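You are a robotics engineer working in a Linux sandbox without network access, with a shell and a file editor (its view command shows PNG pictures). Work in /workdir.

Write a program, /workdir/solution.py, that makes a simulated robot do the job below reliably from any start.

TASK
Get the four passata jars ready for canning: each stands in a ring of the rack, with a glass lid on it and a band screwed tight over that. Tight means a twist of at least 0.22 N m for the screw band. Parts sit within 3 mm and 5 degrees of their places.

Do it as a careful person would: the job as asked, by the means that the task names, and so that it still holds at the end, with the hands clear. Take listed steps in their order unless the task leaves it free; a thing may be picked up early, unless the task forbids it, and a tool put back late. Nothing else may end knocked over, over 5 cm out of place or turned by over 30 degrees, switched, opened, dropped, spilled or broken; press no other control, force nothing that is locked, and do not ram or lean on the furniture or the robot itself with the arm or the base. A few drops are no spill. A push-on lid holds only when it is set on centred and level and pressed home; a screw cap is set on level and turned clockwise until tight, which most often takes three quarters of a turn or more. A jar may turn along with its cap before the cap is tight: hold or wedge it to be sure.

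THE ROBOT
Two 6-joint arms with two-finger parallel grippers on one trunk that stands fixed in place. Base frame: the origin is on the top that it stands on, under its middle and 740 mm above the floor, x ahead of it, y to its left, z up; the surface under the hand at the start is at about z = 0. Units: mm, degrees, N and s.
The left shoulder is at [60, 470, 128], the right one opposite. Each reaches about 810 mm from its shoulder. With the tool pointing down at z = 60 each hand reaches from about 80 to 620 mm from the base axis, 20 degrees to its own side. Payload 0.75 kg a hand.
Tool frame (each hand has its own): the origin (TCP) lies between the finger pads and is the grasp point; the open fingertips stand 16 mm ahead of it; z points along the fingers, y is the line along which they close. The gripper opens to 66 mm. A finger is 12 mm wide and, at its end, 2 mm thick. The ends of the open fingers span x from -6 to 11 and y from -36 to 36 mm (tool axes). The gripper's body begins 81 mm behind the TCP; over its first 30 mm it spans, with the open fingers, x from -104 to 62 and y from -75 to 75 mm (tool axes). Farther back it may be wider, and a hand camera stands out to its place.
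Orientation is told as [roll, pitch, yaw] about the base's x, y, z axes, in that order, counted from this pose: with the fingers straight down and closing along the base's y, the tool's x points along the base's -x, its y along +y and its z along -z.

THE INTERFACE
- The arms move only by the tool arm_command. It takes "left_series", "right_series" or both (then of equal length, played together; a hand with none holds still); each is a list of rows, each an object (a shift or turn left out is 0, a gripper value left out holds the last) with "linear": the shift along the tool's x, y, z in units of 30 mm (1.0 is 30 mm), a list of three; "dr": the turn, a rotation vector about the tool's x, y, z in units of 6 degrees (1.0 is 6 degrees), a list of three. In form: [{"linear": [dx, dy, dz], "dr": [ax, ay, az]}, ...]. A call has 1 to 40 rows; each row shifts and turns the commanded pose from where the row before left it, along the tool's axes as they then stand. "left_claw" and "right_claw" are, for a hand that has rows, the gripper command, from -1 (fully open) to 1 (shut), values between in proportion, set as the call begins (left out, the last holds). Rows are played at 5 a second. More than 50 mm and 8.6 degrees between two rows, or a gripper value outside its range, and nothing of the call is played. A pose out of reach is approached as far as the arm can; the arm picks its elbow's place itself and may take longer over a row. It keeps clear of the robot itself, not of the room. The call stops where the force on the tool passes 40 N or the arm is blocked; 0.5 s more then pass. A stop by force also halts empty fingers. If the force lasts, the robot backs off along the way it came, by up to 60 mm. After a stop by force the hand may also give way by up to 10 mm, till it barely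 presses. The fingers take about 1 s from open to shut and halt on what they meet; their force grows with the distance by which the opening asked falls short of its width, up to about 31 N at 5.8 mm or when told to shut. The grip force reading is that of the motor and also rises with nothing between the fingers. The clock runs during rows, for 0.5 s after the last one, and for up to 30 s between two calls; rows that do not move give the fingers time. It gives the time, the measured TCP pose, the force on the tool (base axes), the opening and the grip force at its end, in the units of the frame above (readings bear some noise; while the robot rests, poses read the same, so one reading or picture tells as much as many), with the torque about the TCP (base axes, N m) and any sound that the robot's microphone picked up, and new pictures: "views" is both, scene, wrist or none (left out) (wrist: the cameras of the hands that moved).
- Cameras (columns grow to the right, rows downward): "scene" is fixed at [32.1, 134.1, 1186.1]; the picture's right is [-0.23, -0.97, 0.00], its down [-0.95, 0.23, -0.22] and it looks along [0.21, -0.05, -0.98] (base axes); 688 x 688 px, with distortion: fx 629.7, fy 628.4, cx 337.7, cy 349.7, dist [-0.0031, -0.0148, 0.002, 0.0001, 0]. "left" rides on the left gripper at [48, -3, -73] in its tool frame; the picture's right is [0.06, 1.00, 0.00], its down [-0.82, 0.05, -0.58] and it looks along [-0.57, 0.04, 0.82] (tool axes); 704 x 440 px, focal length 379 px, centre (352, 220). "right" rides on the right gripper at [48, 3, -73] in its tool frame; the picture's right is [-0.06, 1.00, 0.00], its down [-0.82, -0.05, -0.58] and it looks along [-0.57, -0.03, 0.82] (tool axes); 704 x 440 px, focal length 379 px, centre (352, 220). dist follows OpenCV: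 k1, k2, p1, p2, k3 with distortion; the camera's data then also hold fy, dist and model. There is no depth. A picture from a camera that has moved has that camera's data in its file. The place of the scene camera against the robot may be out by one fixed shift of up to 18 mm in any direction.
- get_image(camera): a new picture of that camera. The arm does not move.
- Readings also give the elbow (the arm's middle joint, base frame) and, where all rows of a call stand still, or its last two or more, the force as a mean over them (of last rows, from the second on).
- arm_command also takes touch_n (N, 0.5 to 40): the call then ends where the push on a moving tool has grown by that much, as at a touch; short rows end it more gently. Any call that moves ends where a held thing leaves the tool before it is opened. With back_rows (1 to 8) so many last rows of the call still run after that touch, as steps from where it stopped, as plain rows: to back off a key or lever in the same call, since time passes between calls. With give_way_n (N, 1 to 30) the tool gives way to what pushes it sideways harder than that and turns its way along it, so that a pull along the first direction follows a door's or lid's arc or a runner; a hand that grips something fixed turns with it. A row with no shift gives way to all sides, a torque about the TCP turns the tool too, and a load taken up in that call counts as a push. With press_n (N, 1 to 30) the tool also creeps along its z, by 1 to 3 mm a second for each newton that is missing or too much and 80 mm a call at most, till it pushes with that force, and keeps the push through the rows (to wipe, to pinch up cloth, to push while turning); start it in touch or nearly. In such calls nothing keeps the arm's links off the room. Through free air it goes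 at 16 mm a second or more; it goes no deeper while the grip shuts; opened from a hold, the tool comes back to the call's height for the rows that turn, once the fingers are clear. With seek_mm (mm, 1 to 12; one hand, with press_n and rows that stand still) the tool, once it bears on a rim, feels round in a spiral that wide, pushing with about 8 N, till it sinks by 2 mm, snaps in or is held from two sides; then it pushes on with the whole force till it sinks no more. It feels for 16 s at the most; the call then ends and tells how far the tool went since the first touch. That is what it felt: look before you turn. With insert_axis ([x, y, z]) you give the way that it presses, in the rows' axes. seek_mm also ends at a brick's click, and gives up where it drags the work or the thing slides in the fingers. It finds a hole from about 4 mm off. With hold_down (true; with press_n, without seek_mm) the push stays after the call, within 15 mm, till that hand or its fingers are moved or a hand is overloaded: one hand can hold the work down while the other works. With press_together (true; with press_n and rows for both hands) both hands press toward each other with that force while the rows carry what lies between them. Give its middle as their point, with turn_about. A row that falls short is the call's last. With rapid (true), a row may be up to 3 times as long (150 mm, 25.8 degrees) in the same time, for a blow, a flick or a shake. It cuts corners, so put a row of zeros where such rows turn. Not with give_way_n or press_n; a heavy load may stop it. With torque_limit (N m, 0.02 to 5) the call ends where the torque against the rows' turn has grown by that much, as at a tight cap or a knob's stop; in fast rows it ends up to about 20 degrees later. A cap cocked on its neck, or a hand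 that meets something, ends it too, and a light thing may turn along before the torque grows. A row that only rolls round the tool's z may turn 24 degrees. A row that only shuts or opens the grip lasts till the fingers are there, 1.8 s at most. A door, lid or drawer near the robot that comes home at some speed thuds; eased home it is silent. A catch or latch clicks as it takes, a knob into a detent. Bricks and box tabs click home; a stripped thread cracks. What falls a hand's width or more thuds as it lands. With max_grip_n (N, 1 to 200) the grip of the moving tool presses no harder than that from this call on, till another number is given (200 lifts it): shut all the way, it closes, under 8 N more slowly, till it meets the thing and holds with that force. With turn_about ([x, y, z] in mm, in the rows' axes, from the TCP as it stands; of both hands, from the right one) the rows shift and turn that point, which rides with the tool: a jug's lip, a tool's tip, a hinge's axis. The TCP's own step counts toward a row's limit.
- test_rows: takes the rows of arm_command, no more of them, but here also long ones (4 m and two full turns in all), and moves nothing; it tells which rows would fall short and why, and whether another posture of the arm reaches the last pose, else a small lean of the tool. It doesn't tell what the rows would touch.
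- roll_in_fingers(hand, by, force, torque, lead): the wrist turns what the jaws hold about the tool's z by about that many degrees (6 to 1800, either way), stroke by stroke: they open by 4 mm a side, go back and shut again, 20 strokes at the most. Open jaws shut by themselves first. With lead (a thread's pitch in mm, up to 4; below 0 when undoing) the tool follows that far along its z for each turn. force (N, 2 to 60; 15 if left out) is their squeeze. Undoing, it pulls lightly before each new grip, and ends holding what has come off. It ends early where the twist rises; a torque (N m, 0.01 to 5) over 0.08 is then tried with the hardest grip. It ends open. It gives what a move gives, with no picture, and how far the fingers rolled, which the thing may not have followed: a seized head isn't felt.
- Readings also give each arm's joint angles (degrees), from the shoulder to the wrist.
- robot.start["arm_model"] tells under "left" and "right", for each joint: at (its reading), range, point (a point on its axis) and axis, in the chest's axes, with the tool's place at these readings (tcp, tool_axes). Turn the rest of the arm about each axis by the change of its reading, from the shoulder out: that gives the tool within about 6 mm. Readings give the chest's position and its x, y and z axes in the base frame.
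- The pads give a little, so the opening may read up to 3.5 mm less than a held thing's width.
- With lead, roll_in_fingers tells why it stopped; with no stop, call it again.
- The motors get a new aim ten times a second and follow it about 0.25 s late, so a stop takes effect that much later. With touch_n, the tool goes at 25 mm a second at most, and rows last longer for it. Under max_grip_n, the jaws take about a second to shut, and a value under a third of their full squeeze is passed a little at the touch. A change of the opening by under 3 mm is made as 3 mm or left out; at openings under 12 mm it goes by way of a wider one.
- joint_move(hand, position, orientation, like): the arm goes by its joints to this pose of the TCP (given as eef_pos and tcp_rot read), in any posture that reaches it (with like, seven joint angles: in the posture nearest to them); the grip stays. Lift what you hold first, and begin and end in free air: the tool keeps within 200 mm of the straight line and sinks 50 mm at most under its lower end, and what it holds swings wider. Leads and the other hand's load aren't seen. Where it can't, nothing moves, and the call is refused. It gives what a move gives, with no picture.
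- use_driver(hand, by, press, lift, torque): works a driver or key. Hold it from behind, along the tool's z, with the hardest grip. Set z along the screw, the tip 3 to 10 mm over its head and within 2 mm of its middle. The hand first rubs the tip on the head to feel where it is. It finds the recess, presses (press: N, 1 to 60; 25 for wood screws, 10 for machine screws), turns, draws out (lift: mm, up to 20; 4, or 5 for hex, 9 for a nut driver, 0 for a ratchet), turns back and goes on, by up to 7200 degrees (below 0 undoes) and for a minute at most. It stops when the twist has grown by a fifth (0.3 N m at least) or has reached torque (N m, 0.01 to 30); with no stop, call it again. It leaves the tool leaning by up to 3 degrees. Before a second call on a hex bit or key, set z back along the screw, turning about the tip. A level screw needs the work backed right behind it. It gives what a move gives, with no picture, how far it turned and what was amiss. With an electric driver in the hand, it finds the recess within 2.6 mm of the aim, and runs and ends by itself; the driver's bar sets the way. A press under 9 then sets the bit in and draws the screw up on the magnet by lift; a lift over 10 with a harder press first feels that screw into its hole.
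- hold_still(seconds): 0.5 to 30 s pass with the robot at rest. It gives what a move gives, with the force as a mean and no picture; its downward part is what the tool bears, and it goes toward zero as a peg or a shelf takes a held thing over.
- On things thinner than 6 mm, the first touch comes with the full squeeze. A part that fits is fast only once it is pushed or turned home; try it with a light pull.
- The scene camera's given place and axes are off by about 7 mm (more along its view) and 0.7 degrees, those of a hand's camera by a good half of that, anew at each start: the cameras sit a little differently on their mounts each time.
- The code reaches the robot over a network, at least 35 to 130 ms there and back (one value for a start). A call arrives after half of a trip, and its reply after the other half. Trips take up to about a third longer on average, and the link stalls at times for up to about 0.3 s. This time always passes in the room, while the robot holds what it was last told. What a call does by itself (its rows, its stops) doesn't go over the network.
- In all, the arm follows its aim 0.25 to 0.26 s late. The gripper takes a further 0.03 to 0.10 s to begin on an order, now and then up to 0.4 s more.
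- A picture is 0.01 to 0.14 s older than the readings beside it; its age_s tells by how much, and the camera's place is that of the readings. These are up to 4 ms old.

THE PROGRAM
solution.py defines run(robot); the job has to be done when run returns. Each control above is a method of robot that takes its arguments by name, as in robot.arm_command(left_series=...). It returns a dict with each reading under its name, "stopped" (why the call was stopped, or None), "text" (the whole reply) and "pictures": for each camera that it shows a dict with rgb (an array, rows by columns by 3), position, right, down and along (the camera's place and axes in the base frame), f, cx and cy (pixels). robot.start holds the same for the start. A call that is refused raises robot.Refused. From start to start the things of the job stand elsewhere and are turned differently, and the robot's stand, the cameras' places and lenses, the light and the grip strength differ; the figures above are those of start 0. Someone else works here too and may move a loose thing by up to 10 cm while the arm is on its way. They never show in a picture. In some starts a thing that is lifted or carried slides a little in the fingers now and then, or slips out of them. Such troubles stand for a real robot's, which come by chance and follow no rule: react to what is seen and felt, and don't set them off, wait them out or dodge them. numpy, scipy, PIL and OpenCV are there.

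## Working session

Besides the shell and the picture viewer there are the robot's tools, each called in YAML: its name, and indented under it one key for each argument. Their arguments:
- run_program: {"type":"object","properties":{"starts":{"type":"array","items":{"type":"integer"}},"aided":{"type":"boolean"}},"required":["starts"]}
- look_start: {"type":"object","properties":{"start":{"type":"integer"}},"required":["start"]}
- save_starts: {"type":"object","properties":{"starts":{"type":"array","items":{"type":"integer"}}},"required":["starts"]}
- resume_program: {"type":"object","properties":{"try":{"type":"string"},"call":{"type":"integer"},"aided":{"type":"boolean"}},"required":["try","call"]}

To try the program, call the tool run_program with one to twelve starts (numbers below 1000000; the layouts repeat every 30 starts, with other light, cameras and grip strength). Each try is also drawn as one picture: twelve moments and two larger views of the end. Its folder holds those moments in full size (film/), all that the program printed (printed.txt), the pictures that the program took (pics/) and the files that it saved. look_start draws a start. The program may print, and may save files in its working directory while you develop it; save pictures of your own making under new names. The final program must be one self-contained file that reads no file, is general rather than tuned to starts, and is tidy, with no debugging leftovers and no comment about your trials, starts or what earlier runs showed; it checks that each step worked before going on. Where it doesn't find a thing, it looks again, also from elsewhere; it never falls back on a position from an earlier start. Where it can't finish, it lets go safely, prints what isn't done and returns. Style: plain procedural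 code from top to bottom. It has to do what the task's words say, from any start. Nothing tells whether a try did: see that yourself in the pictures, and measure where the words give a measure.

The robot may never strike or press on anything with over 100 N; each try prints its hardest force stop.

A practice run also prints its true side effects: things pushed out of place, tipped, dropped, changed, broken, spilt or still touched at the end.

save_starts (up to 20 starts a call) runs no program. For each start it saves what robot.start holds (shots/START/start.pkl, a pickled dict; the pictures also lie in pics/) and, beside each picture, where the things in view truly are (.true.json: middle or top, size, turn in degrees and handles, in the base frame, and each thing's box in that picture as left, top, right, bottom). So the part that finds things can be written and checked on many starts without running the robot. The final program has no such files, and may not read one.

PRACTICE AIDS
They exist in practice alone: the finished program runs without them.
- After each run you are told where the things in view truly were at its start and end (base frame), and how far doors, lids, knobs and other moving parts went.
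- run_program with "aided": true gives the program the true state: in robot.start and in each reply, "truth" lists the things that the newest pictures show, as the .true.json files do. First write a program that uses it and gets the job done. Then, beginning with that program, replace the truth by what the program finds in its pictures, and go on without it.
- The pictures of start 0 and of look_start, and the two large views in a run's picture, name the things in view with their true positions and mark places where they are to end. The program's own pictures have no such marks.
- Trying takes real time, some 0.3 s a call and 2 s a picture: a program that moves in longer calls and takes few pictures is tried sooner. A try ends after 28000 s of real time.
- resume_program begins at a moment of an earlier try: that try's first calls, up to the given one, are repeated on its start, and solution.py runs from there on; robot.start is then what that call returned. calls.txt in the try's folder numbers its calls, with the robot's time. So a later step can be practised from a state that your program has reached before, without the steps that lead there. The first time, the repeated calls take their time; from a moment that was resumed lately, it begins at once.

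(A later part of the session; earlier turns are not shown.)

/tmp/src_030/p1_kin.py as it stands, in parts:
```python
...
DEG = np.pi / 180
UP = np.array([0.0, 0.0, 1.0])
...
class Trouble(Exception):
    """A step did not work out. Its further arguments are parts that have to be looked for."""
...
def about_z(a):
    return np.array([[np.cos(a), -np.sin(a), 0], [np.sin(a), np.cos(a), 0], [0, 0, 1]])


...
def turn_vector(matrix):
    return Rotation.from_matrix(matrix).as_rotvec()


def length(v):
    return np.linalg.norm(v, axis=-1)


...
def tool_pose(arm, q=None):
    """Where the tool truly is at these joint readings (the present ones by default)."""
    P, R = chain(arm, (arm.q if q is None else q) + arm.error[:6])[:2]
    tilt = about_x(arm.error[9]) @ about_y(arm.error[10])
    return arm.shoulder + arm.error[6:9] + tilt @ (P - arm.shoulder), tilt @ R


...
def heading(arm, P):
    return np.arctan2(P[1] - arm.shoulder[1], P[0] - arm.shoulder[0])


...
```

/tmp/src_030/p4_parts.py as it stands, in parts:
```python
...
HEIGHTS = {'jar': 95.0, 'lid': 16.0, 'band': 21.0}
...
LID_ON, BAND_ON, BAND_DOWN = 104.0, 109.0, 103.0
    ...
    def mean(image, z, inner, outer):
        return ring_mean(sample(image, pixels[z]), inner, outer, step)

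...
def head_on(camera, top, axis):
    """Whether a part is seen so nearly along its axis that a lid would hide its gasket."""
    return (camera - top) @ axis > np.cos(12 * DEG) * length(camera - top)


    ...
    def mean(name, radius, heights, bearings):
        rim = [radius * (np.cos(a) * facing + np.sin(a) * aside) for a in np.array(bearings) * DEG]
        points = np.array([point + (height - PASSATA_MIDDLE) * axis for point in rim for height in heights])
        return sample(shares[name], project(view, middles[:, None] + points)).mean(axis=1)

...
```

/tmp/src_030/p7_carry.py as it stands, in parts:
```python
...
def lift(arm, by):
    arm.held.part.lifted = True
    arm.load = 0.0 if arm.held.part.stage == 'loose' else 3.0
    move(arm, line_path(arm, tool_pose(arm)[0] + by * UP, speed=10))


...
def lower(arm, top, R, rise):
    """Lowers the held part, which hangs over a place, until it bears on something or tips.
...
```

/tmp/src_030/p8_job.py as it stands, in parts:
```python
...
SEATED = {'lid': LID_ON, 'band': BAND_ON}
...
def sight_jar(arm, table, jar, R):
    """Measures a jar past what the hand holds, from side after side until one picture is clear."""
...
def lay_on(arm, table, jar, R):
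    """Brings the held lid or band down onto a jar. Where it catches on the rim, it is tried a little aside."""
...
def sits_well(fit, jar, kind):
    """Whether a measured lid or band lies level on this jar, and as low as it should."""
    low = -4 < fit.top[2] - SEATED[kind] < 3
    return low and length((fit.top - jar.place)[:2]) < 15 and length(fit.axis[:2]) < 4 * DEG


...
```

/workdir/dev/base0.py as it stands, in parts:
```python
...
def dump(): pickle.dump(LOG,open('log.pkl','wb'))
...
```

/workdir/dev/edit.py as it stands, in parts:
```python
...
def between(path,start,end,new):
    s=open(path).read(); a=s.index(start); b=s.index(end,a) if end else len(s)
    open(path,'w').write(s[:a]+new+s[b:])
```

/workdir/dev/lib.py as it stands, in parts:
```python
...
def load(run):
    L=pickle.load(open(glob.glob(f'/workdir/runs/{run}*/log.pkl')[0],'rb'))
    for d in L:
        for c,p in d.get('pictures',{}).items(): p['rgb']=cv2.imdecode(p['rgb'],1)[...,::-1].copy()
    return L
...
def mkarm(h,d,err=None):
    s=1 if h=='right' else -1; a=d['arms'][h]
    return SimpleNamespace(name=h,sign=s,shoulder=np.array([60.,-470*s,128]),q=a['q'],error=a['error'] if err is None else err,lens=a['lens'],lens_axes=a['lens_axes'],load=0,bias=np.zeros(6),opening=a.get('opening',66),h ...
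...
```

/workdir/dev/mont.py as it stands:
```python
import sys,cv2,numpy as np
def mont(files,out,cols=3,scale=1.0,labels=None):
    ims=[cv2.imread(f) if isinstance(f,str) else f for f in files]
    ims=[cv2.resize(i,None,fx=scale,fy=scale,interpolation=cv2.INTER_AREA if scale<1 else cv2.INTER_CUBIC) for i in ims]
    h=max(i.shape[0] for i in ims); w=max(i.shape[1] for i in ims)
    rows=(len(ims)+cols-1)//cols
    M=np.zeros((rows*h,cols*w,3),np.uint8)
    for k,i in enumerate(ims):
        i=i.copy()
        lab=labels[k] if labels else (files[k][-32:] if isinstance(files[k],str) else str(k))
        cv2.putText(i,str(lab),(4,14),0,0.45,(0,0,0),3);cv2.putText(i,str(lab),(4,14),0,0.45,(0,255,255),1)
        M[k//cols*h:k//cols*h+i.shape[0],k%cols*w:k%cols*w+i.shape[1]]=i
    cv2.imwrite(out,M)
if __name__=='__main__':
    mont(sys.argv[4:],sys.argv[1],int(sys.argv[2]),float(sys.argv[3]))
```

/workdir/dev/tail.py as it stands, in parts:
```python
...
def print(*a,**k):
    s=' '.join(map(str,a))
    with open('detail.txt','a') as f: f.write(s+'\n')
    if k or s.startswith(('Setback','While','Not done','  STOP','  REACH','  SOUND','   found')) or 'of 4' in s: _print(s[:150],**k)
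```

View /workdir/runs/030_start68/film.png

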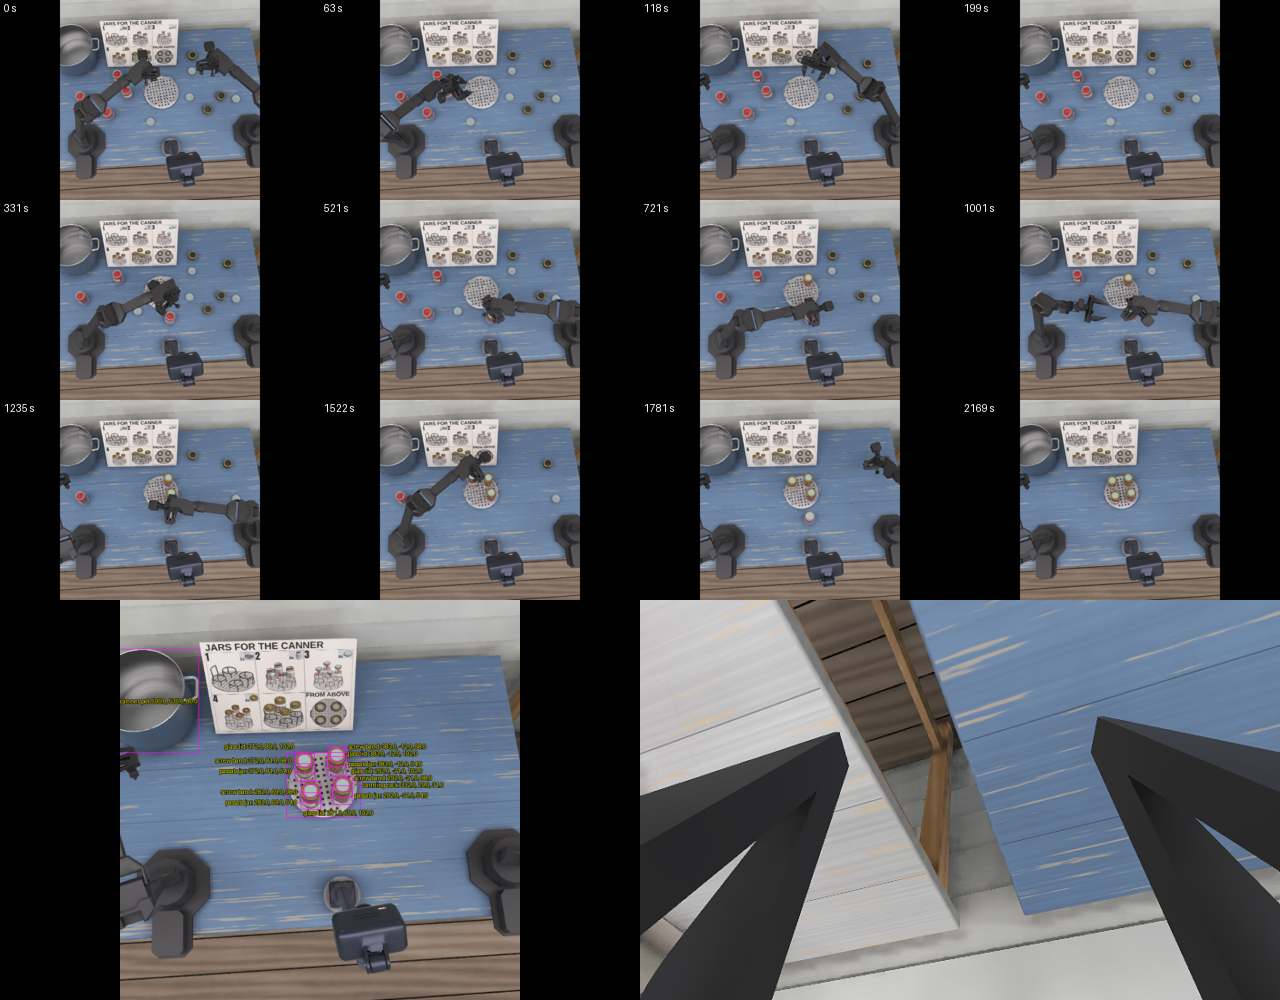

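```bash
cd /workdir/dev; cat > t12.py <<'E'
from lib import *
run=sys.argv[1]; a0,a1=int(sys.argv[2]),int(sys.argv[3])
L=pickle.load(open(glob.glob(f'/workdir/runs/{run}*/log.pkl')[0],'rb'))
for d in L:
    if a0<=d['n']<=a1:
        h=d['hand']
        if 'goal' in d:
            a=mkarm(h,d,L[-1]['arms'][h]['error']); P,R=tool_pose(a,d['q']); G,RG=tool_pose(a,d['goal'])
            print(d['n'],h[0],d['stack'][2:5],'P',P.round(1),'miss(tool)',(R.T@(P-G)).round(1),'rot',(turn_vector(RG.T@R)/DEG).round(1),'dq',((d['q']-d['goal'])/DEG).round(2),'bias',(a and d['arms'][h]['bias']/DEG).round(2),d[h+'_contact_force'])
        elif 'htop' in d: print(d['n'],'   hold',d['htop'].round(1),d['haxis'].round(2),d.get('place',np.zeros(0)).round(1))
        elif 'place' in d: print(d['n'],'   place',d['kind'],d['place'].round(1))
E
python3 t12.py 030_start68 765 838 | cut -c1-260
```

```text
765 r ['follow', 'move', 'travel'] P [ 480.1 -387.4   69.8] miss(tool) [-3.1  0.1  1.2] rot [ 0.2 -0.1 -0.3] dq [ 0.09  0.58 -0.64 -0.18 -0.02 -0.15] bias [-0.01 -0.45  0.14  0.21  0.56 -0.33] [-0.8, 0.1, 0.4]
766    place band [ 483.8 -387.3   20.6]
767 r ['follow', 'move', 'step_to'] P [ 484.7 -386.8   38.9] miss(tool) [-1.   0.3  1.7] rot [-0.1  0.3  0.2] dq [-0.    0.47 -0.4   0.11  0.19  0.17] bias [-0.01 -0.45  0.14  0.21  0.56 -0.33] [0.7, 0.2, 0.3]
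768    place band [ 482.9 -387.4   21. ]
769 r ['follow', 'move', 'step_to'] P [ 485.1 -387.3   18.3] miss(tool) [-1.1 -0.3  0.7] rot [ 0.1 -0.1 -0.2] dq [-0.    0.19 -0.17 -0.08 -0.12 -0.13] bias [-0.01 -0.17 -0.1   0.28  0.68 -0.23] [0.0, 0.1, -0.5]
770 r ['follow', 'move', 'step_to'] P [ 482.6 -387.7   16.7] miss(tool) [ 1.3 -0.2  2.3] rot [-0.   0.2 -0. ] dq [-0.03  0.13  0.3   0.01 -0.22 -0.04] bias [-0.01 -0.05 -0.21  0.23  0.6  -0.3 ] [-0.6, 0.2, -0.5]
771 r ['follow', 'move', 'step_to'] P [ 484.4 -387.8   18.9] miss(tool) [-0.4 -0.6  0.1] rot [ 0.1 -0.1 -0.1] dq [-0.04  0.01  0.   -0.12 -0.12 -0.04] bias [-0.03  0.02 -0.03  0.24  0.47 -0.32] [-0.1, -0.1, 0.0]
773 r ['follow', 'move', 'lift'] P [ 485.6 -387.9   44.8] miss(tool) [-1.3 -0.5 -0.9] rot [ 0.1 -0.  -0. ] dq [-0.02  0.12 -0.39 -0.09  0.25  0.01] bias [-0.05  0.03 -0.03  0.16  0.4  -0.35] [1.4, 1.3, -0.3]
774 r ['follow', 'move', 'travel'] P [239.1 -29.4 181.2] miss(tool) [-0.6  1.3 -4.2] rot [-0.1 -0.5  0.1] dq [ 0.09 -0.29 -0.34  0.18  0.19  0.22] bias [-0.05  0.03 -0.03  0.16  0.4  -0.35] [0.1, 1.8, -0.2]
775    hold [ 1.1 -0.  -2.6] [ 0. -0. -1.] [158.6  -4.2 103.6]
776 r ['follow', 'move', 'lower'] P [159.   -3.8 172.6] miss(tool) [ 0.6 -0.3 -4.6] rot [ 0.  -0.3  0.3] dq [-0.02 -0.41 -0.22 -0.04  0.32  0.31] bias [-0.05  0.03 -0.03  0.16  0.4  -0.35] [-0.5, -2.1, -0.9]
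777 r ['follow', 'move', 'step_to'] P [158.7  -3.8 153.4] miss(tool) [ 0.6 -0.1 -4.3] rot [-0.1 -0.5  0.1] dq [-0.06 -0.63  0.18  0.11 -0.09  0.04] bias [-0.05  0.03 -0.03  0.16  0.4  -0.35] [-0.5, -2.1, -0.8]
778    hold [ 0.9  0.  -2.3] [ 0. -0. -1.] []
779 r ['follow', 'move', 'step_to'] P [159.3  -3.8 143.6] miss(tool) [ 0.4 -0.5 -1.3] rot [ 0.2 -0.1 -0. ] dq [ 0.   -0.2   0.07 -0.16  0.01 -0.02] bias [-0.08 -0.35  0.08  0.23  0.34 -0.33] [0.0, -0.5, 0.3]
780 r ['follow', 'move', 'step_to'] P [158.8  -4.4 134.9] miss(tool) [ 1.  -0.2  0.4] rot [-0.1  0.3 -0. ] dq [-0.05  0.01  0.06  0.06  0.21 -0.08] bias [-0.08 -0.47  0.12  0.13  0.35 -0.34] [0.6, 0.3, -0.5]
781 r ['follow', 'move', 'step_to'] P [159.   -2.9 129.2] miss(tool) [-0.5 -0.1 -0.9] rot [ 0.  -0.3 -0. ] dq [-0.01 -0.16  0.08 -0.01 -0.25 -0.03] bias [-0.11 -0.47  0.16  0.17  0.48 -0.39] [-0.7, -0.8, -0.5]
782 r ['follow', 'lower', 'g'] P [158.6  -2.7 113.4] miss(tool) [-0.6  0.3  0.9] rot [-0.1  0.2  0. ] dq [-0.01  0.32 -0.35  0.12  0.25 -0.01] bias [-0.12 -0.56  0.21  0.17  0.33 -0.41] [-0.7, -0.1, 0.0]
783    hold [ 0.9  0.  -2.3] [ 0. -0. -1.] []
784 r ['follow', 'lower', 'g'] P [159.6  -2.4 106.9] miss(tool) [-1.1 -0.6 -6.6] rot [ 0.2 -0.6 -0. ] dq [ 0.   -0.5  -0.48 -0.17  0.4   0.02] bias [-0.12 -0.56  0.21  0.17  0.33 -0.41] [0.1, -2.4, 3.4]
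785    hold [-2.5 -0.2 -2.1] [-0.21 -0.   -0.98] []
786 r ['follow', 'move', 'lift'] P [159.9  -2.5 150. ] miss(tool) [ 0.  -0.3  1.9] rot [0.1 0.  0.1] dq [-0.01  0.05  0.28 -0.06 -0.31  0.05] bias [-0.12 -0.56  0.21  0.17  0.33 -0.41] [1.4, 0.5, 0.4]
787 r ['follow', 'move', 'travel'] P [237.9 -42.6 171.6] miss(tool) [-0.8 -0.6  2.3] rot [-0.5  0.4 -0. ] dq [-0.21  0.63 -0.54  0.43  0.43 -0.4 ] bias [-0.12 -0.56  0.21  0.17  0.33 -0.41] [-0.3, 0.4, -0.1]
788    hold [-2.6 -0.2 -2. ] [-0.21 -0.   -0.98] [158.5  -3.8 103.6]
789 r ['follow', 'move', 'lower'] P [157.4  -6.4 167.7] miss(tool) [-0.4  0.4  0.5] rot [-0.   0.1  0.2] dq [ 0.05  0.15 -0.15  0.01  0.07  0.2 ] bias [-0.12 -0.56  0.21  0.17  0.33 -0.41] [0.2, -1.5, -0.9]
790 r ['follow', 'move', 'step_to'] P [156.5  -6.1 148.3] miss(tool) [-0.4  1.4  0.9] rot [-0.2  0.1  0.2] dq [ 0.08  0.18 -0.13  0.22  0.01  0.22] bias [-0.12 -0.56  0.21  0.17  0.33 -0.41] [0.8, 0.8, 0.1]
791    hold [-2.6 -0.2 -2. ] [-0.21 -0.   -0.98] []
792 r ['follow', 'move', 'step_to'] P [157.8  -7.1 142.5] miss(tool) [-0.1 -0.1 -0.4] rot [ 0.2  0.  -0.3] dq [ 0.06 -0.01 -0.07 -0.19  0.1  -0.11] bias [-0.07 -0.45  0.13  0.3   0.33 -0.27] [0.1, -0.7, -1.2]
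793 r ['follow', 'move', 'step_to'] P [157.4  -6.  135. ] miss(tool) [-0.9  0.5  0.2] rot [-0.2  0.   0.1] dq [-0.02  0.18 -0.27  0.21  0.09  0.01] bias [-0.03 -0.46  0.09  0.18  0.39 -0.34] [-0.3, 0.7, -0.4]
794 r ['follow', 'move', 'step_to'] P [157.4  -7.9 127.2] miss(tool) [1.  0.1 0.6] rot [ 0.1  0.  -0.2] dq [ 0.05 -0.1   0.31 -0.11 -0.18 -0.08] bias [-0.05 -0.35 -0.08  0.31  0.44 -0.33] [-0.3, -1.0, -0.5]
795 r ['follow', 'lower', 'g'] P [157.   -7.7 114.6] miss(tool) [ 0.7  0.5 -0.7] rot [-0.1 -0.   0.1] dq [ 0.   -0.18  0.16  0.16  0.02 -0.01] bias [-0.02 -0.41  0.11  0.24  0.33 -0.38] [0.7, -0.4, -1.1]
796    hold [-2.4 -0.2 -2.2] [-0.21 -0.   -0.98] []
797 r ['follow', 'lower', 'g'] P [157.8  -4.2 112.3] miss(tool) [ -5.6   0.4 -11.2] rot [ 0.1 -1.4 -0.1] dq [ 0.08 -1.03 -0.69 -0.07  0.32  0.01] bias [-0.02 -0.41  0.11  0.24  0.33 -0.38] [-1.5, -1.0, 5.6]
798    hold [-2.5  0.1 -2.8] [-0.23 -0.   -0.97] []
799 r ['follow', 'move', 'lift'] P [157.6  -2.7 157.1] miss(tool) [-1.3  0.5  0.6] rot [-0.2 -0.3  0.1] dq [-0.    0.07  0.    0.17 -0.41 -0.01] bias [-0.02 -0.41  0.11  0.24  0.33 -0.38] [1.1, 1.8, 0.3]
800 r ['follow', 'move', 'travel'] P [237.5 -43.8 171.6] miss(tool) [-0.3 -0.6  1.8] rot [-0.3  0.5  0.2] dq [-0.16  0.56 -0.53  0.27  0.54 -0.07] bias [-0.02 -0.41  0.11  0.24  0.33 -0.38] [0.8, 0.9, 0.3]
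801    hold [-2.5  0.2 -2.8] [-0.23  0.   -0.97] [158.6  -4.  104.3]
802 r ['follow', 'move', 'lower'] P [157.   -6.3 168.6] miss(tool) [ 0.6 -0.1 -0.8] rot [-0.1 -0.2  0. ] dq [-0.06 -0.26  0.27  0.11 -0.16 -0.07] bias [-0.02 -0.41  0.11  0.24  0.33 -0.38] [-0.7, -1.0, -0.3]
803 r ['follow', 'move', 'step_to'] P [156.8  -6.4 149.4] miss(tool) [ 0.7  0.1 -0.6] rot [-0.1  0.1  0. ] dq [-0.04 -0.1   0.03  0.14  0.2  -0.06] bias [-0.02 -0.41  0.11  0.24  0.33 -0.38] [0.1, -0.4, -0.2]
804    hold [-2.5  0.1 -2.9] [-0.23 -0.   -0.97] []
805 r ['follow', 'move', 'step_to'] P [157.3  -4.2 142.7] miss(tool) [-1.5  0.1 -0.5] rot [-0.1 -0.3  0.1] dq [-0.04  0.06 -0.21  0.13 -0.1  -0.04] bias [-0.04 -0.47  0.13  0.33  0.45 -0.41] [0.8, 2.5, 0.4]
806 r ['follow', 'move', 'step_to'] P [157.9  -6.1 135. ] miss(tool) [ 0.3 -1.  -0.2] rot [ 0.3  0.1 -0.1] dq [-0.01 -0.01 -0.04 -0.3   0.15  0.01] bias [-0.07 -0.43  0.    0.41  0.39 -0.43] [0.4, 0.4, -0.1]
807 r ['follow', 'move', 'step_to'] P [157.   -5.7 128.3] miss(tool) [ 0.   0.  -0.5] rot [ 0.1 -0.1 -0.1] dq [ 0.04 -0.11  0.09 -0.08 -0.08 -0.05] bias [-0.07 -0.43 -0.02  0.23  0.48 -0.42] [0.3, 0.5, -0.3]
808 r ['follow', 'lower', 'g'] P [156.6  -6.3 113.6] miss(tool) [0.9 0.3 0.1] rot [-0.   0.2  0. ] dq [ 0.02 -0.03  0.09  0.03  0.12  0.02] bias [-0.05 -0.5   0.03  0.18  0.44 -0.45] [-0.6, -0.8, -0.4]
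809    hold [-2.4  0.1 -3. ] [-0.23 -0.   -0.97] []
810 r ['follow', 'lower', 'g'] P [158.4  -3.4 111.8] miss(tool) [ -5.4  -0.9 -10.9] rot [ 0.2 -1.7 -0.1] dq [-0.04 -1.26 -0.21 -0.2  -0.23  0.01] bias [-0.05 -0.5   0.03  0.18  0.44 -0.45] [0.1, -3.0, 7.0]
811    hold [-2.9  0.2 -3.4] [-0.27  0.   -0.96] []
812 r ['follow', 'move', 'lift'] P [157.7  -2.3 155.9] miss(tool) [-0.6  0.9  1.1] rot [-0.2 -0.2  0.2] dq [ 0.02  0.11  0.04  0.25 -0.31  0.07] bias [-0.05 -0.5   0.03  0.18  0.44 -0.45] [0.3, 1.5, 0.9]
813 r ['follow', 'move', 'travel'] P [237.7 -48.1 170.7] miss(tool) [ 0.8 -1.6  1.4] rot [-0.   0.2 -0. ] dq [-0.23  0.18  0.02  0.06  0.05 -0.29] bias [-0.05 -0.5   0.03  0.18  0.44 -0.45] [-0.3, 0.5, -0.5]
814    hold [-3.   0.3 -3.2] [-0.27  0.   -0.96] [158.5  -3.8 104.1]
815 r ['follow', 'move', 'lower'] P [158.2  -3.9 168. ] miss(tool) [-0.7  0.6 -0.6] rot [0.  0.  0.3] dq [ 0.1   0.08 -0.26 -0.08  0.19  0.47] bias [-0.05 -0.5   0.03  0.18  0.44 -0.45] [-0.7, 0.1, -0.6]
816 r ['follow', 'move', 'step_to'] P [157.9  -6.1 148.2] miss(tool) [ 1.6  0.4 -0.4] rot [0.1 0.  0.1] dq [ 0.1  -0.29  0.43 -0.13 -0.11  0.3 ] bias [-0.05 -0.5   0.03  0.18  0.44 -0.45] [0.4, -0.5, -0.3]
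817    hold [-3.   0.3 -3.3] [-0.27  0.   -0.96] []
818 r ['follow', 'move', 'step_to'] P [157.6  -5.5 140. ] miss(tool) [1.5 0.8 0.8] rot [-0.1  0.3  0.2] dq [0.07 0.01 0.17 0.07 0.13 0.27] bias [ 0.01 -0.67  0.29  0.1   0.37 -0.27] [0.3, -1.9, 0.3]
819 r ['follow', 'move', 'step_to'] P [158.2  -3.9 133.7] miss(tool) [-0.3  0.6  0.6] rot [ 0.1 -0.  -0.1] dq [ 0.11  0.1  -0.04 -0.11 -0.08  0.03] bias [ 0.05 -0.67  0.39  0.14  0.44 -0.11] [-1.2, -2.0, 0.0]
820 r ['follow', 'move', 'step_to'] P [157.6  -3.4 127.7] miss(tool) [-1.   1.2 -0.3] rot [-0.2 -0.   0.1] dq [ 0.05  0.11 -0.27  0.26  0.13 -0.02] bias [ 0.12 -0.61  0.37  0.08  0.4  -0.09] [0.4, -0.1, -1.0]
821 r ['follow', 'lower', 'g'] P [160.   -5.2 112.9] miss(tool) [ 0.5 -1.5  0.1] rot [ 0.1 -0.1 -0.2] dq [-0.16 -0.12  0.25 -0.04 -0.22 -0.34] bias [ 0.15 -0.54  0.2   0.23  0.48 -0.1 ] [-0.2, -1.6, 0.1]
822    hold [-2.8  0.3 -3.5] [-0.27  0.   -0.96] []
823 r ['follow', 'lower', 'g'] P [159.5  -2.1 107. ] miss(tool) [-4.7 -0.3 -6.8] rot [-0.1 -1.3  0. ] dq [-0.12 -0.73 -0.25  0.23 -0.28 -0.23] bias [ 0.15 -0.54  0.2   0.23  0.48 -0.1 ] [1.0, -0.8, 4.8]
824    hold [-4.9 -0.3 -3.1] [-0.4  -0.   -0.91] []
825 r ['follow', 'move', 'lift'] P [159.3  -0.  151.4] miss(tool) [-1.7  0.6  1.2] rot [-0.2 -0.  -0. ] dq [ 0.01  0.36 -0.39  0.18 -0.02 -0.09] bias [ 0.15 -0.54  0.2   0.23  0.48 -0.1 ] [0.2, 2.0, -1.1]
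826 r ['follow', 'move', 'travel'] P [236.7 -54.5 167.1] miss(tool) [-1.  -2.   1.4] rot [-0.4  0.  -0. ] dq [-0.44  0.45 -0.4   0.63  0.14 -0.8 ] bias [ 0.15 -0.54  0.2   0.23  0.48 -0.1 ] [-0.2, 0.7, -0.5]
827    hold [-4.9 -0.2 -3.1] [-0.41 -0.   -0.91] [158.3  -2.9 103.8]
828 r ['follow', 'move', 'lower'] P [159.3  -5.6 167.4] miss(tool) [-1.2 -1.7 -1. ] rot [ 0.2 -0.2  0.2] dq [-0.15 -0.01 -0.22 -0.17  0.08  0.12] bias [ 0.15 -0.54  0.2   0.23  0.48 -0.1 ] [0.5, -1.7, -0.5]
829 r ['follow', 'move', 'step_to'] P [158.6  -6.3 147.6] miss(tool) [-0.2 -1.2 -0.6] rot [ 0.  -0.1 -0.1] dq [-0.15 -0.07  0.    0.03  0.01 -0.31] bias [ 0.15 -0.54  0.2   0.23  0.48 -0.1 ] [-0.8, -0.9, -1.0]
830    hold [-4.9 -0.2 -3.1] [-0.41 -0.   -0.91] []
831 r ['follow', 'move', 'step_to'] P [157.6  -6.  139.2] miss(tool) [ 0.3 -0.2  0.7] rot [-0.2  0.3  0.1] dq [-0.13  0.17 -0.16  0.35  0.26 -0.28] bias [ 0.06 -0.59  0.2   0.25  0.48 -0.29] [-0.3, -2.0, 0.2]
832 r ['follow', 'move', 'step_to'] P [158.1  -5.2 132.5] miss(tool) [-0.6 -0.5  0.8] rot [ 0.1  0.  -0. ] dq [-0.03  0.2  -0.2  -0.08  0.03 -0.01] bias [-0.02 -0.48  0.11  0.46  0.64 -0.46] [0.5, 1.4, -0.5]
833 r ['follow', 'move', 'step_to'] P [159.   -4.6 126.7] miss(tool) [-1.8 -1.2  0. ] rot [ 0.2 -0.3 -0.2] dq [-0.06  0.09 -0.17 -0.29 -0.25 -0.02] bias [-0.04 -0.36 -0.01  0.42  0.65 -0.46] [0.1, 0.3, -0.3]
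834 r ['follow', 'lower', 'g'] P [157.2  -7.2 111.9] miss(tool) [ 1.2 -0.  -0.4] rot [-0.2 -0.1  0.1] dq [-0.1  -0.25  0.41  0.32 -0.26 -0.23] bias [-0.08 -0.31 -0.11  0.24  0.5  -0.48] [0.1, -0.5, -0.6]
835    hold [-4.9 -0.2 -3.1] [-0.41 -0.   -0.91] []
836 r ['follow', 'lower', 'g'] P [159.3  -3.4 111. ] miss(tool) [ -8.3  -1.4 -10.4] rot [ 0.2 -1.7 -0.2] dq [-0.1  -1.24 -0.42 -0.21 -0.05 -0.1 ] bias [-0.08 -0.31 -0.11  0.24  0.5  -0.48] [0.0, -1.7, 6.4]
837    hold [-5.3  0.  -3.5] [-0.46 -0.   -0.89] []
838 r ['follow', 'move', 'lift'] P [158.6  -3.4 156. ] miss(tool) [ 0.1  0.7 -0.1] rot [-0.2 -0.2  0.2] dq [-0.02 -0.11  0.18  0.33 -0.23  0.  ] bias [-0.08 -0.31 -0.11  0.24  0.5  -0.48] [-0.4, 0.5, -0.8]
```

```bash
cd /workdir; python3 - <<'E'
import glob,re,collections
C=collections.Counter()
for f in sorted(glob.glob('runs/0[23][057]*/detail.txt')):
    if not re.search('02[57]|030',f): continue
    seq=[]
    for l in open(f):
        if l.startswith('   lower'): seq.append(l.strip())
        elif l.startswith('t ') and 'call' in l:
            st=l.split()[4]
            if st in('lidded','banded','racked','placed'):
                C[st,len(seq)]+=1
                if len(seq)>1: print(f.split('/')[1],st); [print('     ',s) for s in seq]
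            seq=[]
print(sorted(C.items()))
E
```

```text
025_start35 banded
      lower 173 band over 5.1 lean 4.9 off [-3.5, 0.6] Fz 10.4
      lower 186 band over 7.3 lean 0.4 off [-3.3, 0.8] Fz 10.4
      lower 199 band over 7.0 lean 0.5 off [-3.2, 0.6] Fz 11.2
      lower 212 band over 12.9 lean 0.8 off [-8.0, 1.0] Fz 15.1
      lower 225 band over 12.8 lean 0.7 off [-7.8, 1.3] Fz 16.2
      lower 241 band over -0.3 lean 0.8 off [-1.7, 1.6] Fz 20.5
      lower 272 band over 0.3 lean 0.4 off [-0.5, 0.4] Fz 0.5
025_start35 banded
      lower 852 band over 6.4 lean 2.1 off [-3.7, 0.6] Fz 8.5
      lower 865 band over 6.8 lean 1.5 off [-2.8, -0.9] Fz 7.8
      lower 878 band over 7.0 lean 0.7 off [-3.7, 0.4] Fz 9.8
      lower 891 band over 13.0 lean 0.6 off [-6.5, -0.3] Fz 14.0
      lower 904 band over 0.6 lean 0.6 off [-1.6, 1.6] Fz 4.8
025_start38 banded
      lower 367 band over 1.9 lean 6.2 off [-4.0, 0.4] Fz 5.5
      lower 382 band over -0.2 lean 0.3 off [-0.9, -0.3] Fz 7.8
025_start43 banded
      lower 578 band over 0.7 lean 15.7 off [-7.8, -0.3] Fz 7.0
      lower 591 band over 2.2 lean 0.1 off [-5.5, 0.7] Fz 2.8
025_start43 racked
      lower 710 band over 0.6 lean 0.6 off [-1.7, 0.0] Fz 3.5
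      lower 741 band over -0.2 lean 0.7 off [-1.2, 0.4] Fz 2.9
027_start46 banded
      lower 368 band over 6.2 lean 18.3 off [-10.2, -0.5] Fz 11.8
      lower 381 band over 0.6 lean 0.2 off [-2.0, -0.2] Fz 6.9
027_start48 banded
      lower 179 band over 2.9 lean 5.2 off [-3.9, 0.6] Fz 3.9
      lower 194 band over 1.1 lean 0.4 off [-1.1, 0.0] Fz 5.4
027_start53 banded
      lower 179 band over -2.6 lean 8.7 off [-4.7, 0.2] Fz 3.3
      lower 192 band over -3.3 lean 0.8 off [-2.4, 0.8] Fz 1.5
027_start53 racked
      lower 885 band over 0.6 lean 0.2 off [0.2, -0.4] Fz 0.5
      lower 915 band over -0.1 lean 0.4 off [-0.6, -0.4] Fz 2.6
027_start54 banded
      lower 375 band over -1.3 lean 13.1 off [-5.2, -0.3] Fz 6.8
      lower 388 band over 0.5 lean 0.3 off [-1.4, 0.2] Fz 4.1
027_start56 racked
      lower 482 band over 13.3 lean 0.6 off [1.0, 0.3] Fz -4.4
      lower 496 band over -0.1 lean 0.5 off [0.3, -0.3] Fz 0.0
030_start62 banded
      lower 557 band over -2.0 lean 9.7 off [-5.6, 0.4] Fz 2.8
      lower 570 band over -0.0 lean 0.4 off [-0.8, -0.6] Fz 4.1
030_start68 banded
      lower 785 band over 0.5 lean 11.9 off [-4.4, -0.8] Fz 3.4
      lower 798 band over 7.1 lean 0.3 off [-4.1, 0.7] Fz 5.6
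      lower 811 band over 6.6 lean 0.7 off [-4.1, -0.7] Fz 7.0
      lower 824 band over 2.2 lean 7.0 off [-4.8, -0.9] Fz 4.8
      lower 837 band over 7.7 lean 1.5 off [-6.0, -1.1] Fz 6.4
      lower 853 band over 0.4 lean 0.8 off [-2.6, 1.4] Fz 4.5
      lower 882 band over 5.4 lean 3.3 off [-2.7, -0.0] Fz 7.3
      lower 895 band over 0.2 lean 0.2 off [-1.4, -0.0] Fz 6.2
[(('banded', 1), 132), (('banded', 2), 7), (('banded', 5), 1), (('banded', 7), 1), (('banded', 8), 1), (('lidded', 1), 142), (('placed', 1), 142), (('racked', 1), 138), (('racked', 2), 3)]
```

```bash
cd /workdir; grep -h "   hold .* band" runs/0{25,27,30}*/detail.txt | awk '{print $NF}' | sort -n | tr '\n' ' '; echo; ls runs | cut -c1-3 | uniq -c | tr '\n' ' '; cd dev; cat > t13.py <<'E'
from lib import *
rows=[]
for f in sorted(glob.glob('/workdir/runs/02[0-5]*/log.pkl')):
    L=pickle.load(open(f,'rb'))
    if not any(d.get('truth') for d in L[5:]): continue
    seqs=[];cur=[]
    for d in L:
        if d['call']=='get_image' and 'lay_on' in d['stack'] and 'lower' in d['stack'] and d.get('truth'):
            h=d['hand']; a=mkarm(h,d,L[-1]['arms'][h]['error']); P,R=tool_pose(a); kind=d['arms'][h]['held']
            B=[t for t in d['truth'] if kind in t['name'] and length(np.array(t['centre'])-P)<30]
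            J=[t for t in d['truth'] if 'jar' in t['name'] and length(np.array(t['centre'][:2])-P[:2])<20]
            Ld=[t for t in d['truth'] if 'lid' in t['name'] and length(np.array(t['centre'][:2])-P[:2])<20]
            if B and J:
                b=max(B,key=lambda t:t['centre'][2]); off=np.array(b['centre'])-J[0]['centre']; off[2]=0
                lo=np.array(Ld[0]['centre'])-J[0]['centre'] if Ld else np.zeros(3); lo[2]=0
                rows.append((f.split('/')[-2],d['n'],kind,h,b['centre'][2],*(R.T@off)[:2],b['tilt'],*(R.T@lo)[:2],*off[:2]))
pickle.dump(rows,open('/tmp/rows.pkl','wb'))
print(len(rows)); print(rows[:6])
for kind,lo,hi in (('band',125,175),('band',102,112),('band',90,102),('lid',120,175),('lid',99,118),('lid',80,99)):
    for h in ('left','right'):
        A=np.array([r[4:] for r in rows if r[2]==kind and lo<=r[4]<hi and r[3]==h])
        if len(A): print(kind,lo,hi,h,len(A),'mean',A.mean(0).round(2),'sd',A.std(0).round(2))
E
python3 t13.py
```

```text
-24.5 -16.1 -15.9 -13.7 -12.4 -8.8 -7.5 -7.2 -6.6 -5.9 -5.5 -4.8 -4.2 -4.0 -3.7 -3.7 -3.5 -3.3 -3.1 -3.1 -3.0 -2.8 -2.6 -1.9 -1.5 -1.2 -0.5 -0.5 -0.3 -0.3 -0.2 -0.2 -0.2 -0.1 -0.1 0.0 band band band band band band 0.1 0.2 0.5 0.5 0.7 1.4 2.2 3.9 46.5 
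      1 003       4 004       1 005       1 006       1 007       1 008       1 009       1 010       1 011       1 012       2 013       8 014       1 015       1 016       6 017       1 018       1 019       3 020       6 021       1 022       1 023       1 024      12 025       1 026      12 027       1 028       1 029      12 030 465
[('021_start37', 157, 'lid', 'left', 132.0, np.float64(0.9883774240600549), np.float64(0.15193528761575553), 0, np.float64(0.9883774240600549), np.float64(0.15193528761575553), np.float64(0.0), np.float64(1.0)), ('021_start37', 162, 'lid', 'left', 102.0, np.float64(-0.9897132762391783), np.float64(-0.1430517419523646), 0, np.float64(-0.9897132762391783), np.float64(-0.1430517419523646), np.float64(0.0), np.float64(-1.0)), ('021_start37', 164, 'lid', 'left', 98.0, np.float64(-1.9795986000027486), np.float64(-0.28424590300638836), 0, np.float64(-1.9795986000027486), np.float64(-0.28424590300638836), np.float64(0.0), np.float64(-2.0)), ('021_start37', 183, 'band', 'right', 143.0, np.float64(-0.9877271062787822), np.float64(0.0940805568804266), 0, np.float64(0.0), np.float64(0.0), np.float64(0.0), np.float64(1.0)), ('021_start37', 188, 'band', 'right', 108.0, np.float64(0.0), np.float64(0.0), 1, np.float64(0.0), np.float64(0.0), np.float64(0.0), np.float64(0.0)), ('021_start37', 190, 'band', 'right', 99.0, np.float64(0.0), np.float64(0.0), 0, np.float64(0.9875841511396791), np.float64(-0.09528134733150237), np.float64(0.0), np.float64(0.0))]
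band 125 175 left 5 mean [140.6    0.02   0.7    0.6    0.06  -0.17   0.6    0.2 ] sd [2.58 1.16 0.39 0.49 1.14 0.28 0.49 1.17]
band 125 175 right 76 mean [142.26  -0.64  -0.57   0.24  -0.38  -0.21   0.7    0.49] sd [1.59 1.56 1.6  0.46 0.65 0.55 1.55 1.63]
band 102 112 left 5 mean [107.4    0.85   0.16   0.8    0.46  -0.08   0.     0.8 ] sd [2.06 1.39 0.69 0.4  0.57 0.26 0.63 1.47]
band 102 112 right 81 mean [106.83  -0.61  -0.09   0.68  -0.4   -0.22   0.21   0.58] sd [1.34 1.26 0.89 0.87 0.74 0.57 0.88 1.27]
band 90 102 left 5 mean [99.   -0.27  0.15  0.4  -0.59  0.26  0.2  -0.2 ] sd [0.   0.38 0.4  0.49 0.42 0.61 0.4  0.4 ]
band 90 102 right 67 mean [99.07 -0.34 -0.11  1.09 -0.38 -0.33  0.18  0.31] sd [0.31 0.91 0.55 3.03 0.91 0.59 0.52 0.93]
lid 120 175 left 16 mean [131.25   0.38   0.01   0.12   0.38   0.01  -0.06   0.38] sd [2.02 1.05 1.35 0.33 1.05 1.35 1.34 1.05]
lid 120 175 right 58 mean [131.93  -0.29  -0.63   0.34  -0.29  -0.63   0.71   0.16] sd [1.96 1.65 1.22 0.48 1.65 1.22 1.22 1.65]
lid 99 118 left 23 mean [101.3   -0.61   0.35   0.48  -0.61   0.35   0.48  -0.52] sd [1.33 0.62 1.19 0.5  0.62 1.19 1.14 0.71]
lid 99 118 right 81 mean [100.17  -0.33  -0.34   0.52  -0.33  -0.34   0.4    0.25] sd [1.04 0.82 0.65 0.5  0.82 0.65 0.64 0.82]
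lid 80 99 left 9 mean [97.56 -1.47  0.05  0.22 -1.47  0.05  0.33 -1.44] sd [0.83 0.49 0.48 0.42 0.49 0.48 0.47 0.5 ]
lid 80 99 right 35 mean [97.8  -0.63 -0.19  0.34 -0.63 -0.19  0.31  0.57] sd [0.47 0.67 0.54 0.47 0.67 0.54 0.52 0.69]
```

```bash
cd /workdir/dev; cat > t14.py <<'E'
from lib import *
rows=[]
for f in sorted(glob.glob('/workdir/runs/02[0-5]*/log.pkl')):
    L=pickle.load(open(f,'rb'))
    if not any(d.get('truth') for d in L[5:]): continue
    before=None;after=None;sight=None
    for d in L:
        if d['call']!='get_image' or not d.get('truth'): continue
        h=d['hand']; held=d['arms'][h]['held']
        if 'place' in d and 'sight_jar' in d['stack'] and held=='lid': before=(d['place'],h); after=None
        elif 'place' in d and d['kind']=='lid' and held is None and d['place'][2]>90 and before is not None and d['tag']=='placed': after=d['place']
        elif 'place' in d and 'sight_jar' in d['stack'] and held=='band': sight=d['place']; k=0
        elif held=='band' and 'lower' in d['stack'] and 'lay_on' in d['stack'] and after is not None:
            k+=1
            if k!=2: continue
            a=mkarm(h,d,L[-1]['arms'][h]['error']); P,R=tool_pose(a)
            near=lambda kind:[np.array(t['centre'][:2]) for t in d['truth'] if kind in t['name'] and length(np.array(t['centre'][:2])-P[:2])<20]
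            if not(near('jar') and near('lid') and near('band')): continue
            top=P+R@d['htop']
            out=(P-a.shoulder)[:2]; out/=length(out); B=np.array([out,[-out[1],out[0]]])
            rows.append(np.r_[B@(before[0]-after)[:2],B@(near('jar')[0]-near('lid')[0]),B@(near('band')[0]-near('jar')[0]),B@(top-sight)[:2],B@(near('band')[0]-near('lid')[0]),before[1]==h,h=='right'])
            after=None
A=np.array(rows); print(len(A)); print('cols: meas jar-lid | true jar-lid | true band-jar | read band-sight | true band-lid')
print(A.mean(0).round(2)); print(A.std(0).round(2))
for ax in (0,1):
    X=np.c_[A[:,ax],np.ones(len(A))]; c=np.linalg.lstsq(X,A[:,2+ax],rcond=None)[0]; print('jar-lid',ax,c,(A[:,2+ax]-X@c).std())
    X=np.c_[A[:,ax],A[:,6+ax],np.ones(len(A))]; c=np.linalg.lstsq(X,A[:,4+ax],rcond=None)[0]; print('band-jar',ax,c,(A[:,4+ax]-X@c).std())
E
python3 t14.py
```

```text
46
cols: meas jar-lid | true jar-lid | true band-jar | read band-sight | true band-lid
[-0.37 -0.06 -0.18  0.28  0.25 -0.06 -0.1   0.09  0.07  0.23  0.87  0.96]
[0.65 0.34 0.67 0.53 1.08 0.63 0.92 0.36 0.79 0.56 0.34 0.2 ]
jar-lid 0 [ 0.47 -0.01] 0.5993211603496756
band-jar 0 [-0.64  1.01  0.12] 0.5891584854806674
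jar-lid 1 [0.48 0.31] 0.5027006437911917
band-jar 1 [-0.55  1.21 -0.2 ] 0.4679644371894987
```

```bash
cd /workdir/dev; python3 - <<'E'
import pickle,numpy as np
rows=pickle.load(open('/tmp/rows.pkl','rb'))
for r in rows:
    if r[2]=='band' and 100<r[4]<118 and (r[0] in('025_start35','025_start38','025_start43') ): print(r[0],r[1],r[3],'z',r[4],'band-jar(tool)',np.round(r[5:7],1),'tilt',r[7],'lid-jar',np.round(r[8:10],1))
print()
A=np.array([r[4:] for r in rows if r[2]=='band' and 105<r[4]<110])
import collections
print(collections.Counter(np.round(np.hypot(A[:,1],A[:,2]),1)))
E
```

```text
025_start35 171 right z 107.0 band-jar(tool) [-1.2 -0.8] tilt 1 lid-jar [-0.2 -1. ]
025_start35 173 right z 103.0 band-jar(tool) [-3.1 -0.4] tilt 6 lid-jar [-1.2 -0.8]
025_start35 184 right z 106.0 band-jar(tool) [1.2 0.8] tilt 1 lid-jar [0. 0.]
025_start35 186 right z 106.0 band-jar(tool) [-1.7  1.4] tilt 0 lid-jar [-0.8  1.2]
025_start35 197 right z 107.0 band-jar(tool) [-1.4 -1.8] tilt 0 lid-jar [-1.2 -0.8]
025_start35 199 right z 105.0 band-jar(tool) [-2.3 -1.6] tilt 0 lid-jar [-1.2 -0.8]
025_start35 210 right z 112.0 band-jar(tool) [-1.7  1.4] tilt 0 lid-jar [-1.2 -0.8]
025_start35 212 right z 112.0 band-jar(tool) [-5.6  2.2] tilt 0 lid-jar [-1.   0.2]
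025_start35 223 right z 112.0 band-jar(tool) [-2.  -4.7] tilt 0 lid-jar [-1.2 -0.8]
025_start35 225 right z 111.0 band-jar(tool) [-3.7 -3.3] tilt 2 lid-jar [-2.1 -0.6]
025_start35 270 right z 107.0 band-jar(tool) [ 1.  -0.2] tilt 0 lid-jar [0. 0.]
025_start35 467 right z 107.0 band-jar(tool) [-1.   0.2] tilt 0 lid-jar [-1.   0.2]
025_start35 658 right z 108.0 band-jar(tool) [-1.2 -0.8] tilt 0 lid-jar [0. 0.]
025_start35 850 right z 107.0 band-jar(tool) [-2.   0.4] tilt 0 lid-jar [-1.   0.2]
025_start35 852 right z 105.0 band-jar(tool) [-2.9  0.6] tilt 3 lid-jar [-2.   0.4]
025_start35 863 right z 107.0 band-jar(tool) [-1.8  1.4] tilt 1 lid-jar [-2.   0.4]
025_start35 865 right z 105.0 band-jar(tool) [-2.9  0.6] tilt 2 lid-jar [-1.   0.2]
025_start35 876 right z 108.0 band-jar(tool) [-1.2 -0.8] tilt 1 lid-jar [-1.   0.2]
025_start35 878 right z 105.0 band-jar(tool) [-3.1 -0.3] tilt 1 lid-jar [-1.9  0.4]
025_start35 889 right z 111.0 band-jar(tool) [-1.5  2.4] tilt 0 lid-jar [-1.   0.2]
025_start35 891 right z 111.0 band-jar(tool) [-3.4  2.8] tilt 2 lid-jar [-1.2 -0.8]
025_start35 902 right z 106.0 band-jar(tool) [0. 0.] tilt 1 lid-jar [-0.8  1.2]
025_start38 171 right z 106.0 band-jar(tool) [0. 0.] tilt 1 lid-jar [ 0.8 -1.2]
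025_start38 365 right z 107.0 band-jar(tool) [-2.2 -0.6] tilt 1 lid-jar [-0.2 -1. ]
025_start38 367 right z 101.0 band-jar(tool) [-2.2 -0.6] tilt 7 lid-jar [-2.2 -0.6]
025_start38 380 right z 107.0 band-jar(tool) [0. 0.] tilt 1 lid-jar [-1.   0.2]
025_start38 574 right z 106.0 band-jar(tool) [-2.   0.4] tilt 1 lid-jar [-0.2 -1. ]
025_start38 772 right z 106.0 band-jar(tool) [0. 0.] tilt 1 lid-jar [-0.2 -1. ]
025_start43 186 left z 106.0 band-jar(tool) [ 2.2 -0.2] tilt 1 lid-jar [ 1.3 -0.6]
025_start43 378 right z 107.0 band-jar(tool) [0. 0.] tilt 1 lid-jar [-1.2 -0.8]
025_start43 576 right z 107.0 band-jar(tool) [-1.   0.2] tilt 0 lid-jar [-1.   0.2]
025_start43 589 right z 107.0 band-jar(tool) [-1.1 -0.8] tilt 1 lid-jar [-1.1 -0.8]
025_start43 816 right z 107.0 band-jar(tool) [0.2 1. ] tilt 0 lid-jar [-1.   0.2]

Counter({np.float64(1.0): 22, np.float64(0.0): 20, np.float64(1.4): 12, np.float64(2.2): 9, np.float64(2.0): 7, np.float64(0.9): 1})
```

```bash
cd /workdir; python3 - <<'E'
import sys; sys.path.insert(0,'dev')
from edit import *
between('src/p8_job.py','def lay_on(','def sits_well(','''def lay_on(arm, table, jar, R):
    """Brings the held lid or band down onto a jar. Where it catches on the rim, it is tried a little aside.

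    The arm gives outwards as it bears down, so the aim lies slightly towards its shoulder."""
    kind, inwards = arm.held.part.kind, -about_z(heading(arm, jar.place))[:, 0]
    shift, sideways = 0.5 * inwards, 0.0
    for _ in range(5):
        sight_jar(arm, table, jar, R)
        if kind == 'lid' and head_on(arm.lens, arm.held.top, arm.held.axis):
            raise Trouble('a lid has tipped in the fingers')
        top = jar.place + (SEATED[kind] - jar.height) * UP + shift + sideways * R[:, 1]
        over, leaning = lower(arm, top, R, 14 if kind == 'lid' else 22)
        tips_on_rim = (arm.held.top - [2, 0, 16]) @ arm.held.axis - (LID_ON - HEIGHTS['jar']) if kind == 'lid' else 0
        if length(leaning) > 4.5 * DEG:
            shift += leaning / length(leaning) * (1.2 if kind == 'lid' else -1.2)
        elif not -3.5 < over < max(5, tips_on_rim + 2):
            shift += 0.4 * inwards
            sideways = -1.1 if sideways > 0 else 1.1
        else:
            return
        lift(arm, 45)
    raise Trouble('a %s does not go on its jar' % kind, jar)


''')
E
diff /tmp/src_030/p8_job.py src/p8_job.py; dev/build.sh dev < dev/tail.py; rm -rf /tmp/src_031; cp -r src /tmp/src_031
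```

```text
88,90c88,93
<     """Brings the held lid or band down onto a jar. Where it catches on the rim, it is tried a little aside."""
<     kind, aside = arm.held.part.kind, np.zeros(3)
<     for attempt in range(5):
---
>     """Brings the held lid or band down onto a jar. Where it catches on the rim, it is tried a little aside.
> 
>     The arm gives outwards as it bears down, so the aim lies slightly towards its shoulder."""
>     kind, inwards = arm.held.part.kind, -about_z(heading(arm, jar.place))[:, 0]
>     shift, sideways = 0.5 * inwards, 0.0
>     for _ in range(5):
94c97,98
<         over, leaning = lower(arm, jar.place + (SEATED[kind] - jar.height) * UP + aside, R, 14 if kind == 'lid' else 22)
---
>         top = jar.place + (SEATED[kind] - jar.height) * UP + shift + sideways * R[:, 1]
>         over, leaning = lower(arm, top, R, 14 if kind == 'lid' else 22)
97c101
<             aside += leaning / length(leaning) * (1.2 if kind == 'lid' else -1.2)
---
>             shift += leaning / length(leaning) * (1.2 if kind == 'lid' else -1.2)
99c103,104
<             aside = R @ circle(1.3, 4)[attempt % 4]
---
>             shift += 0.4 * inwards
>             sideways = -1.1 if sideways > 0 else 1.1
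```

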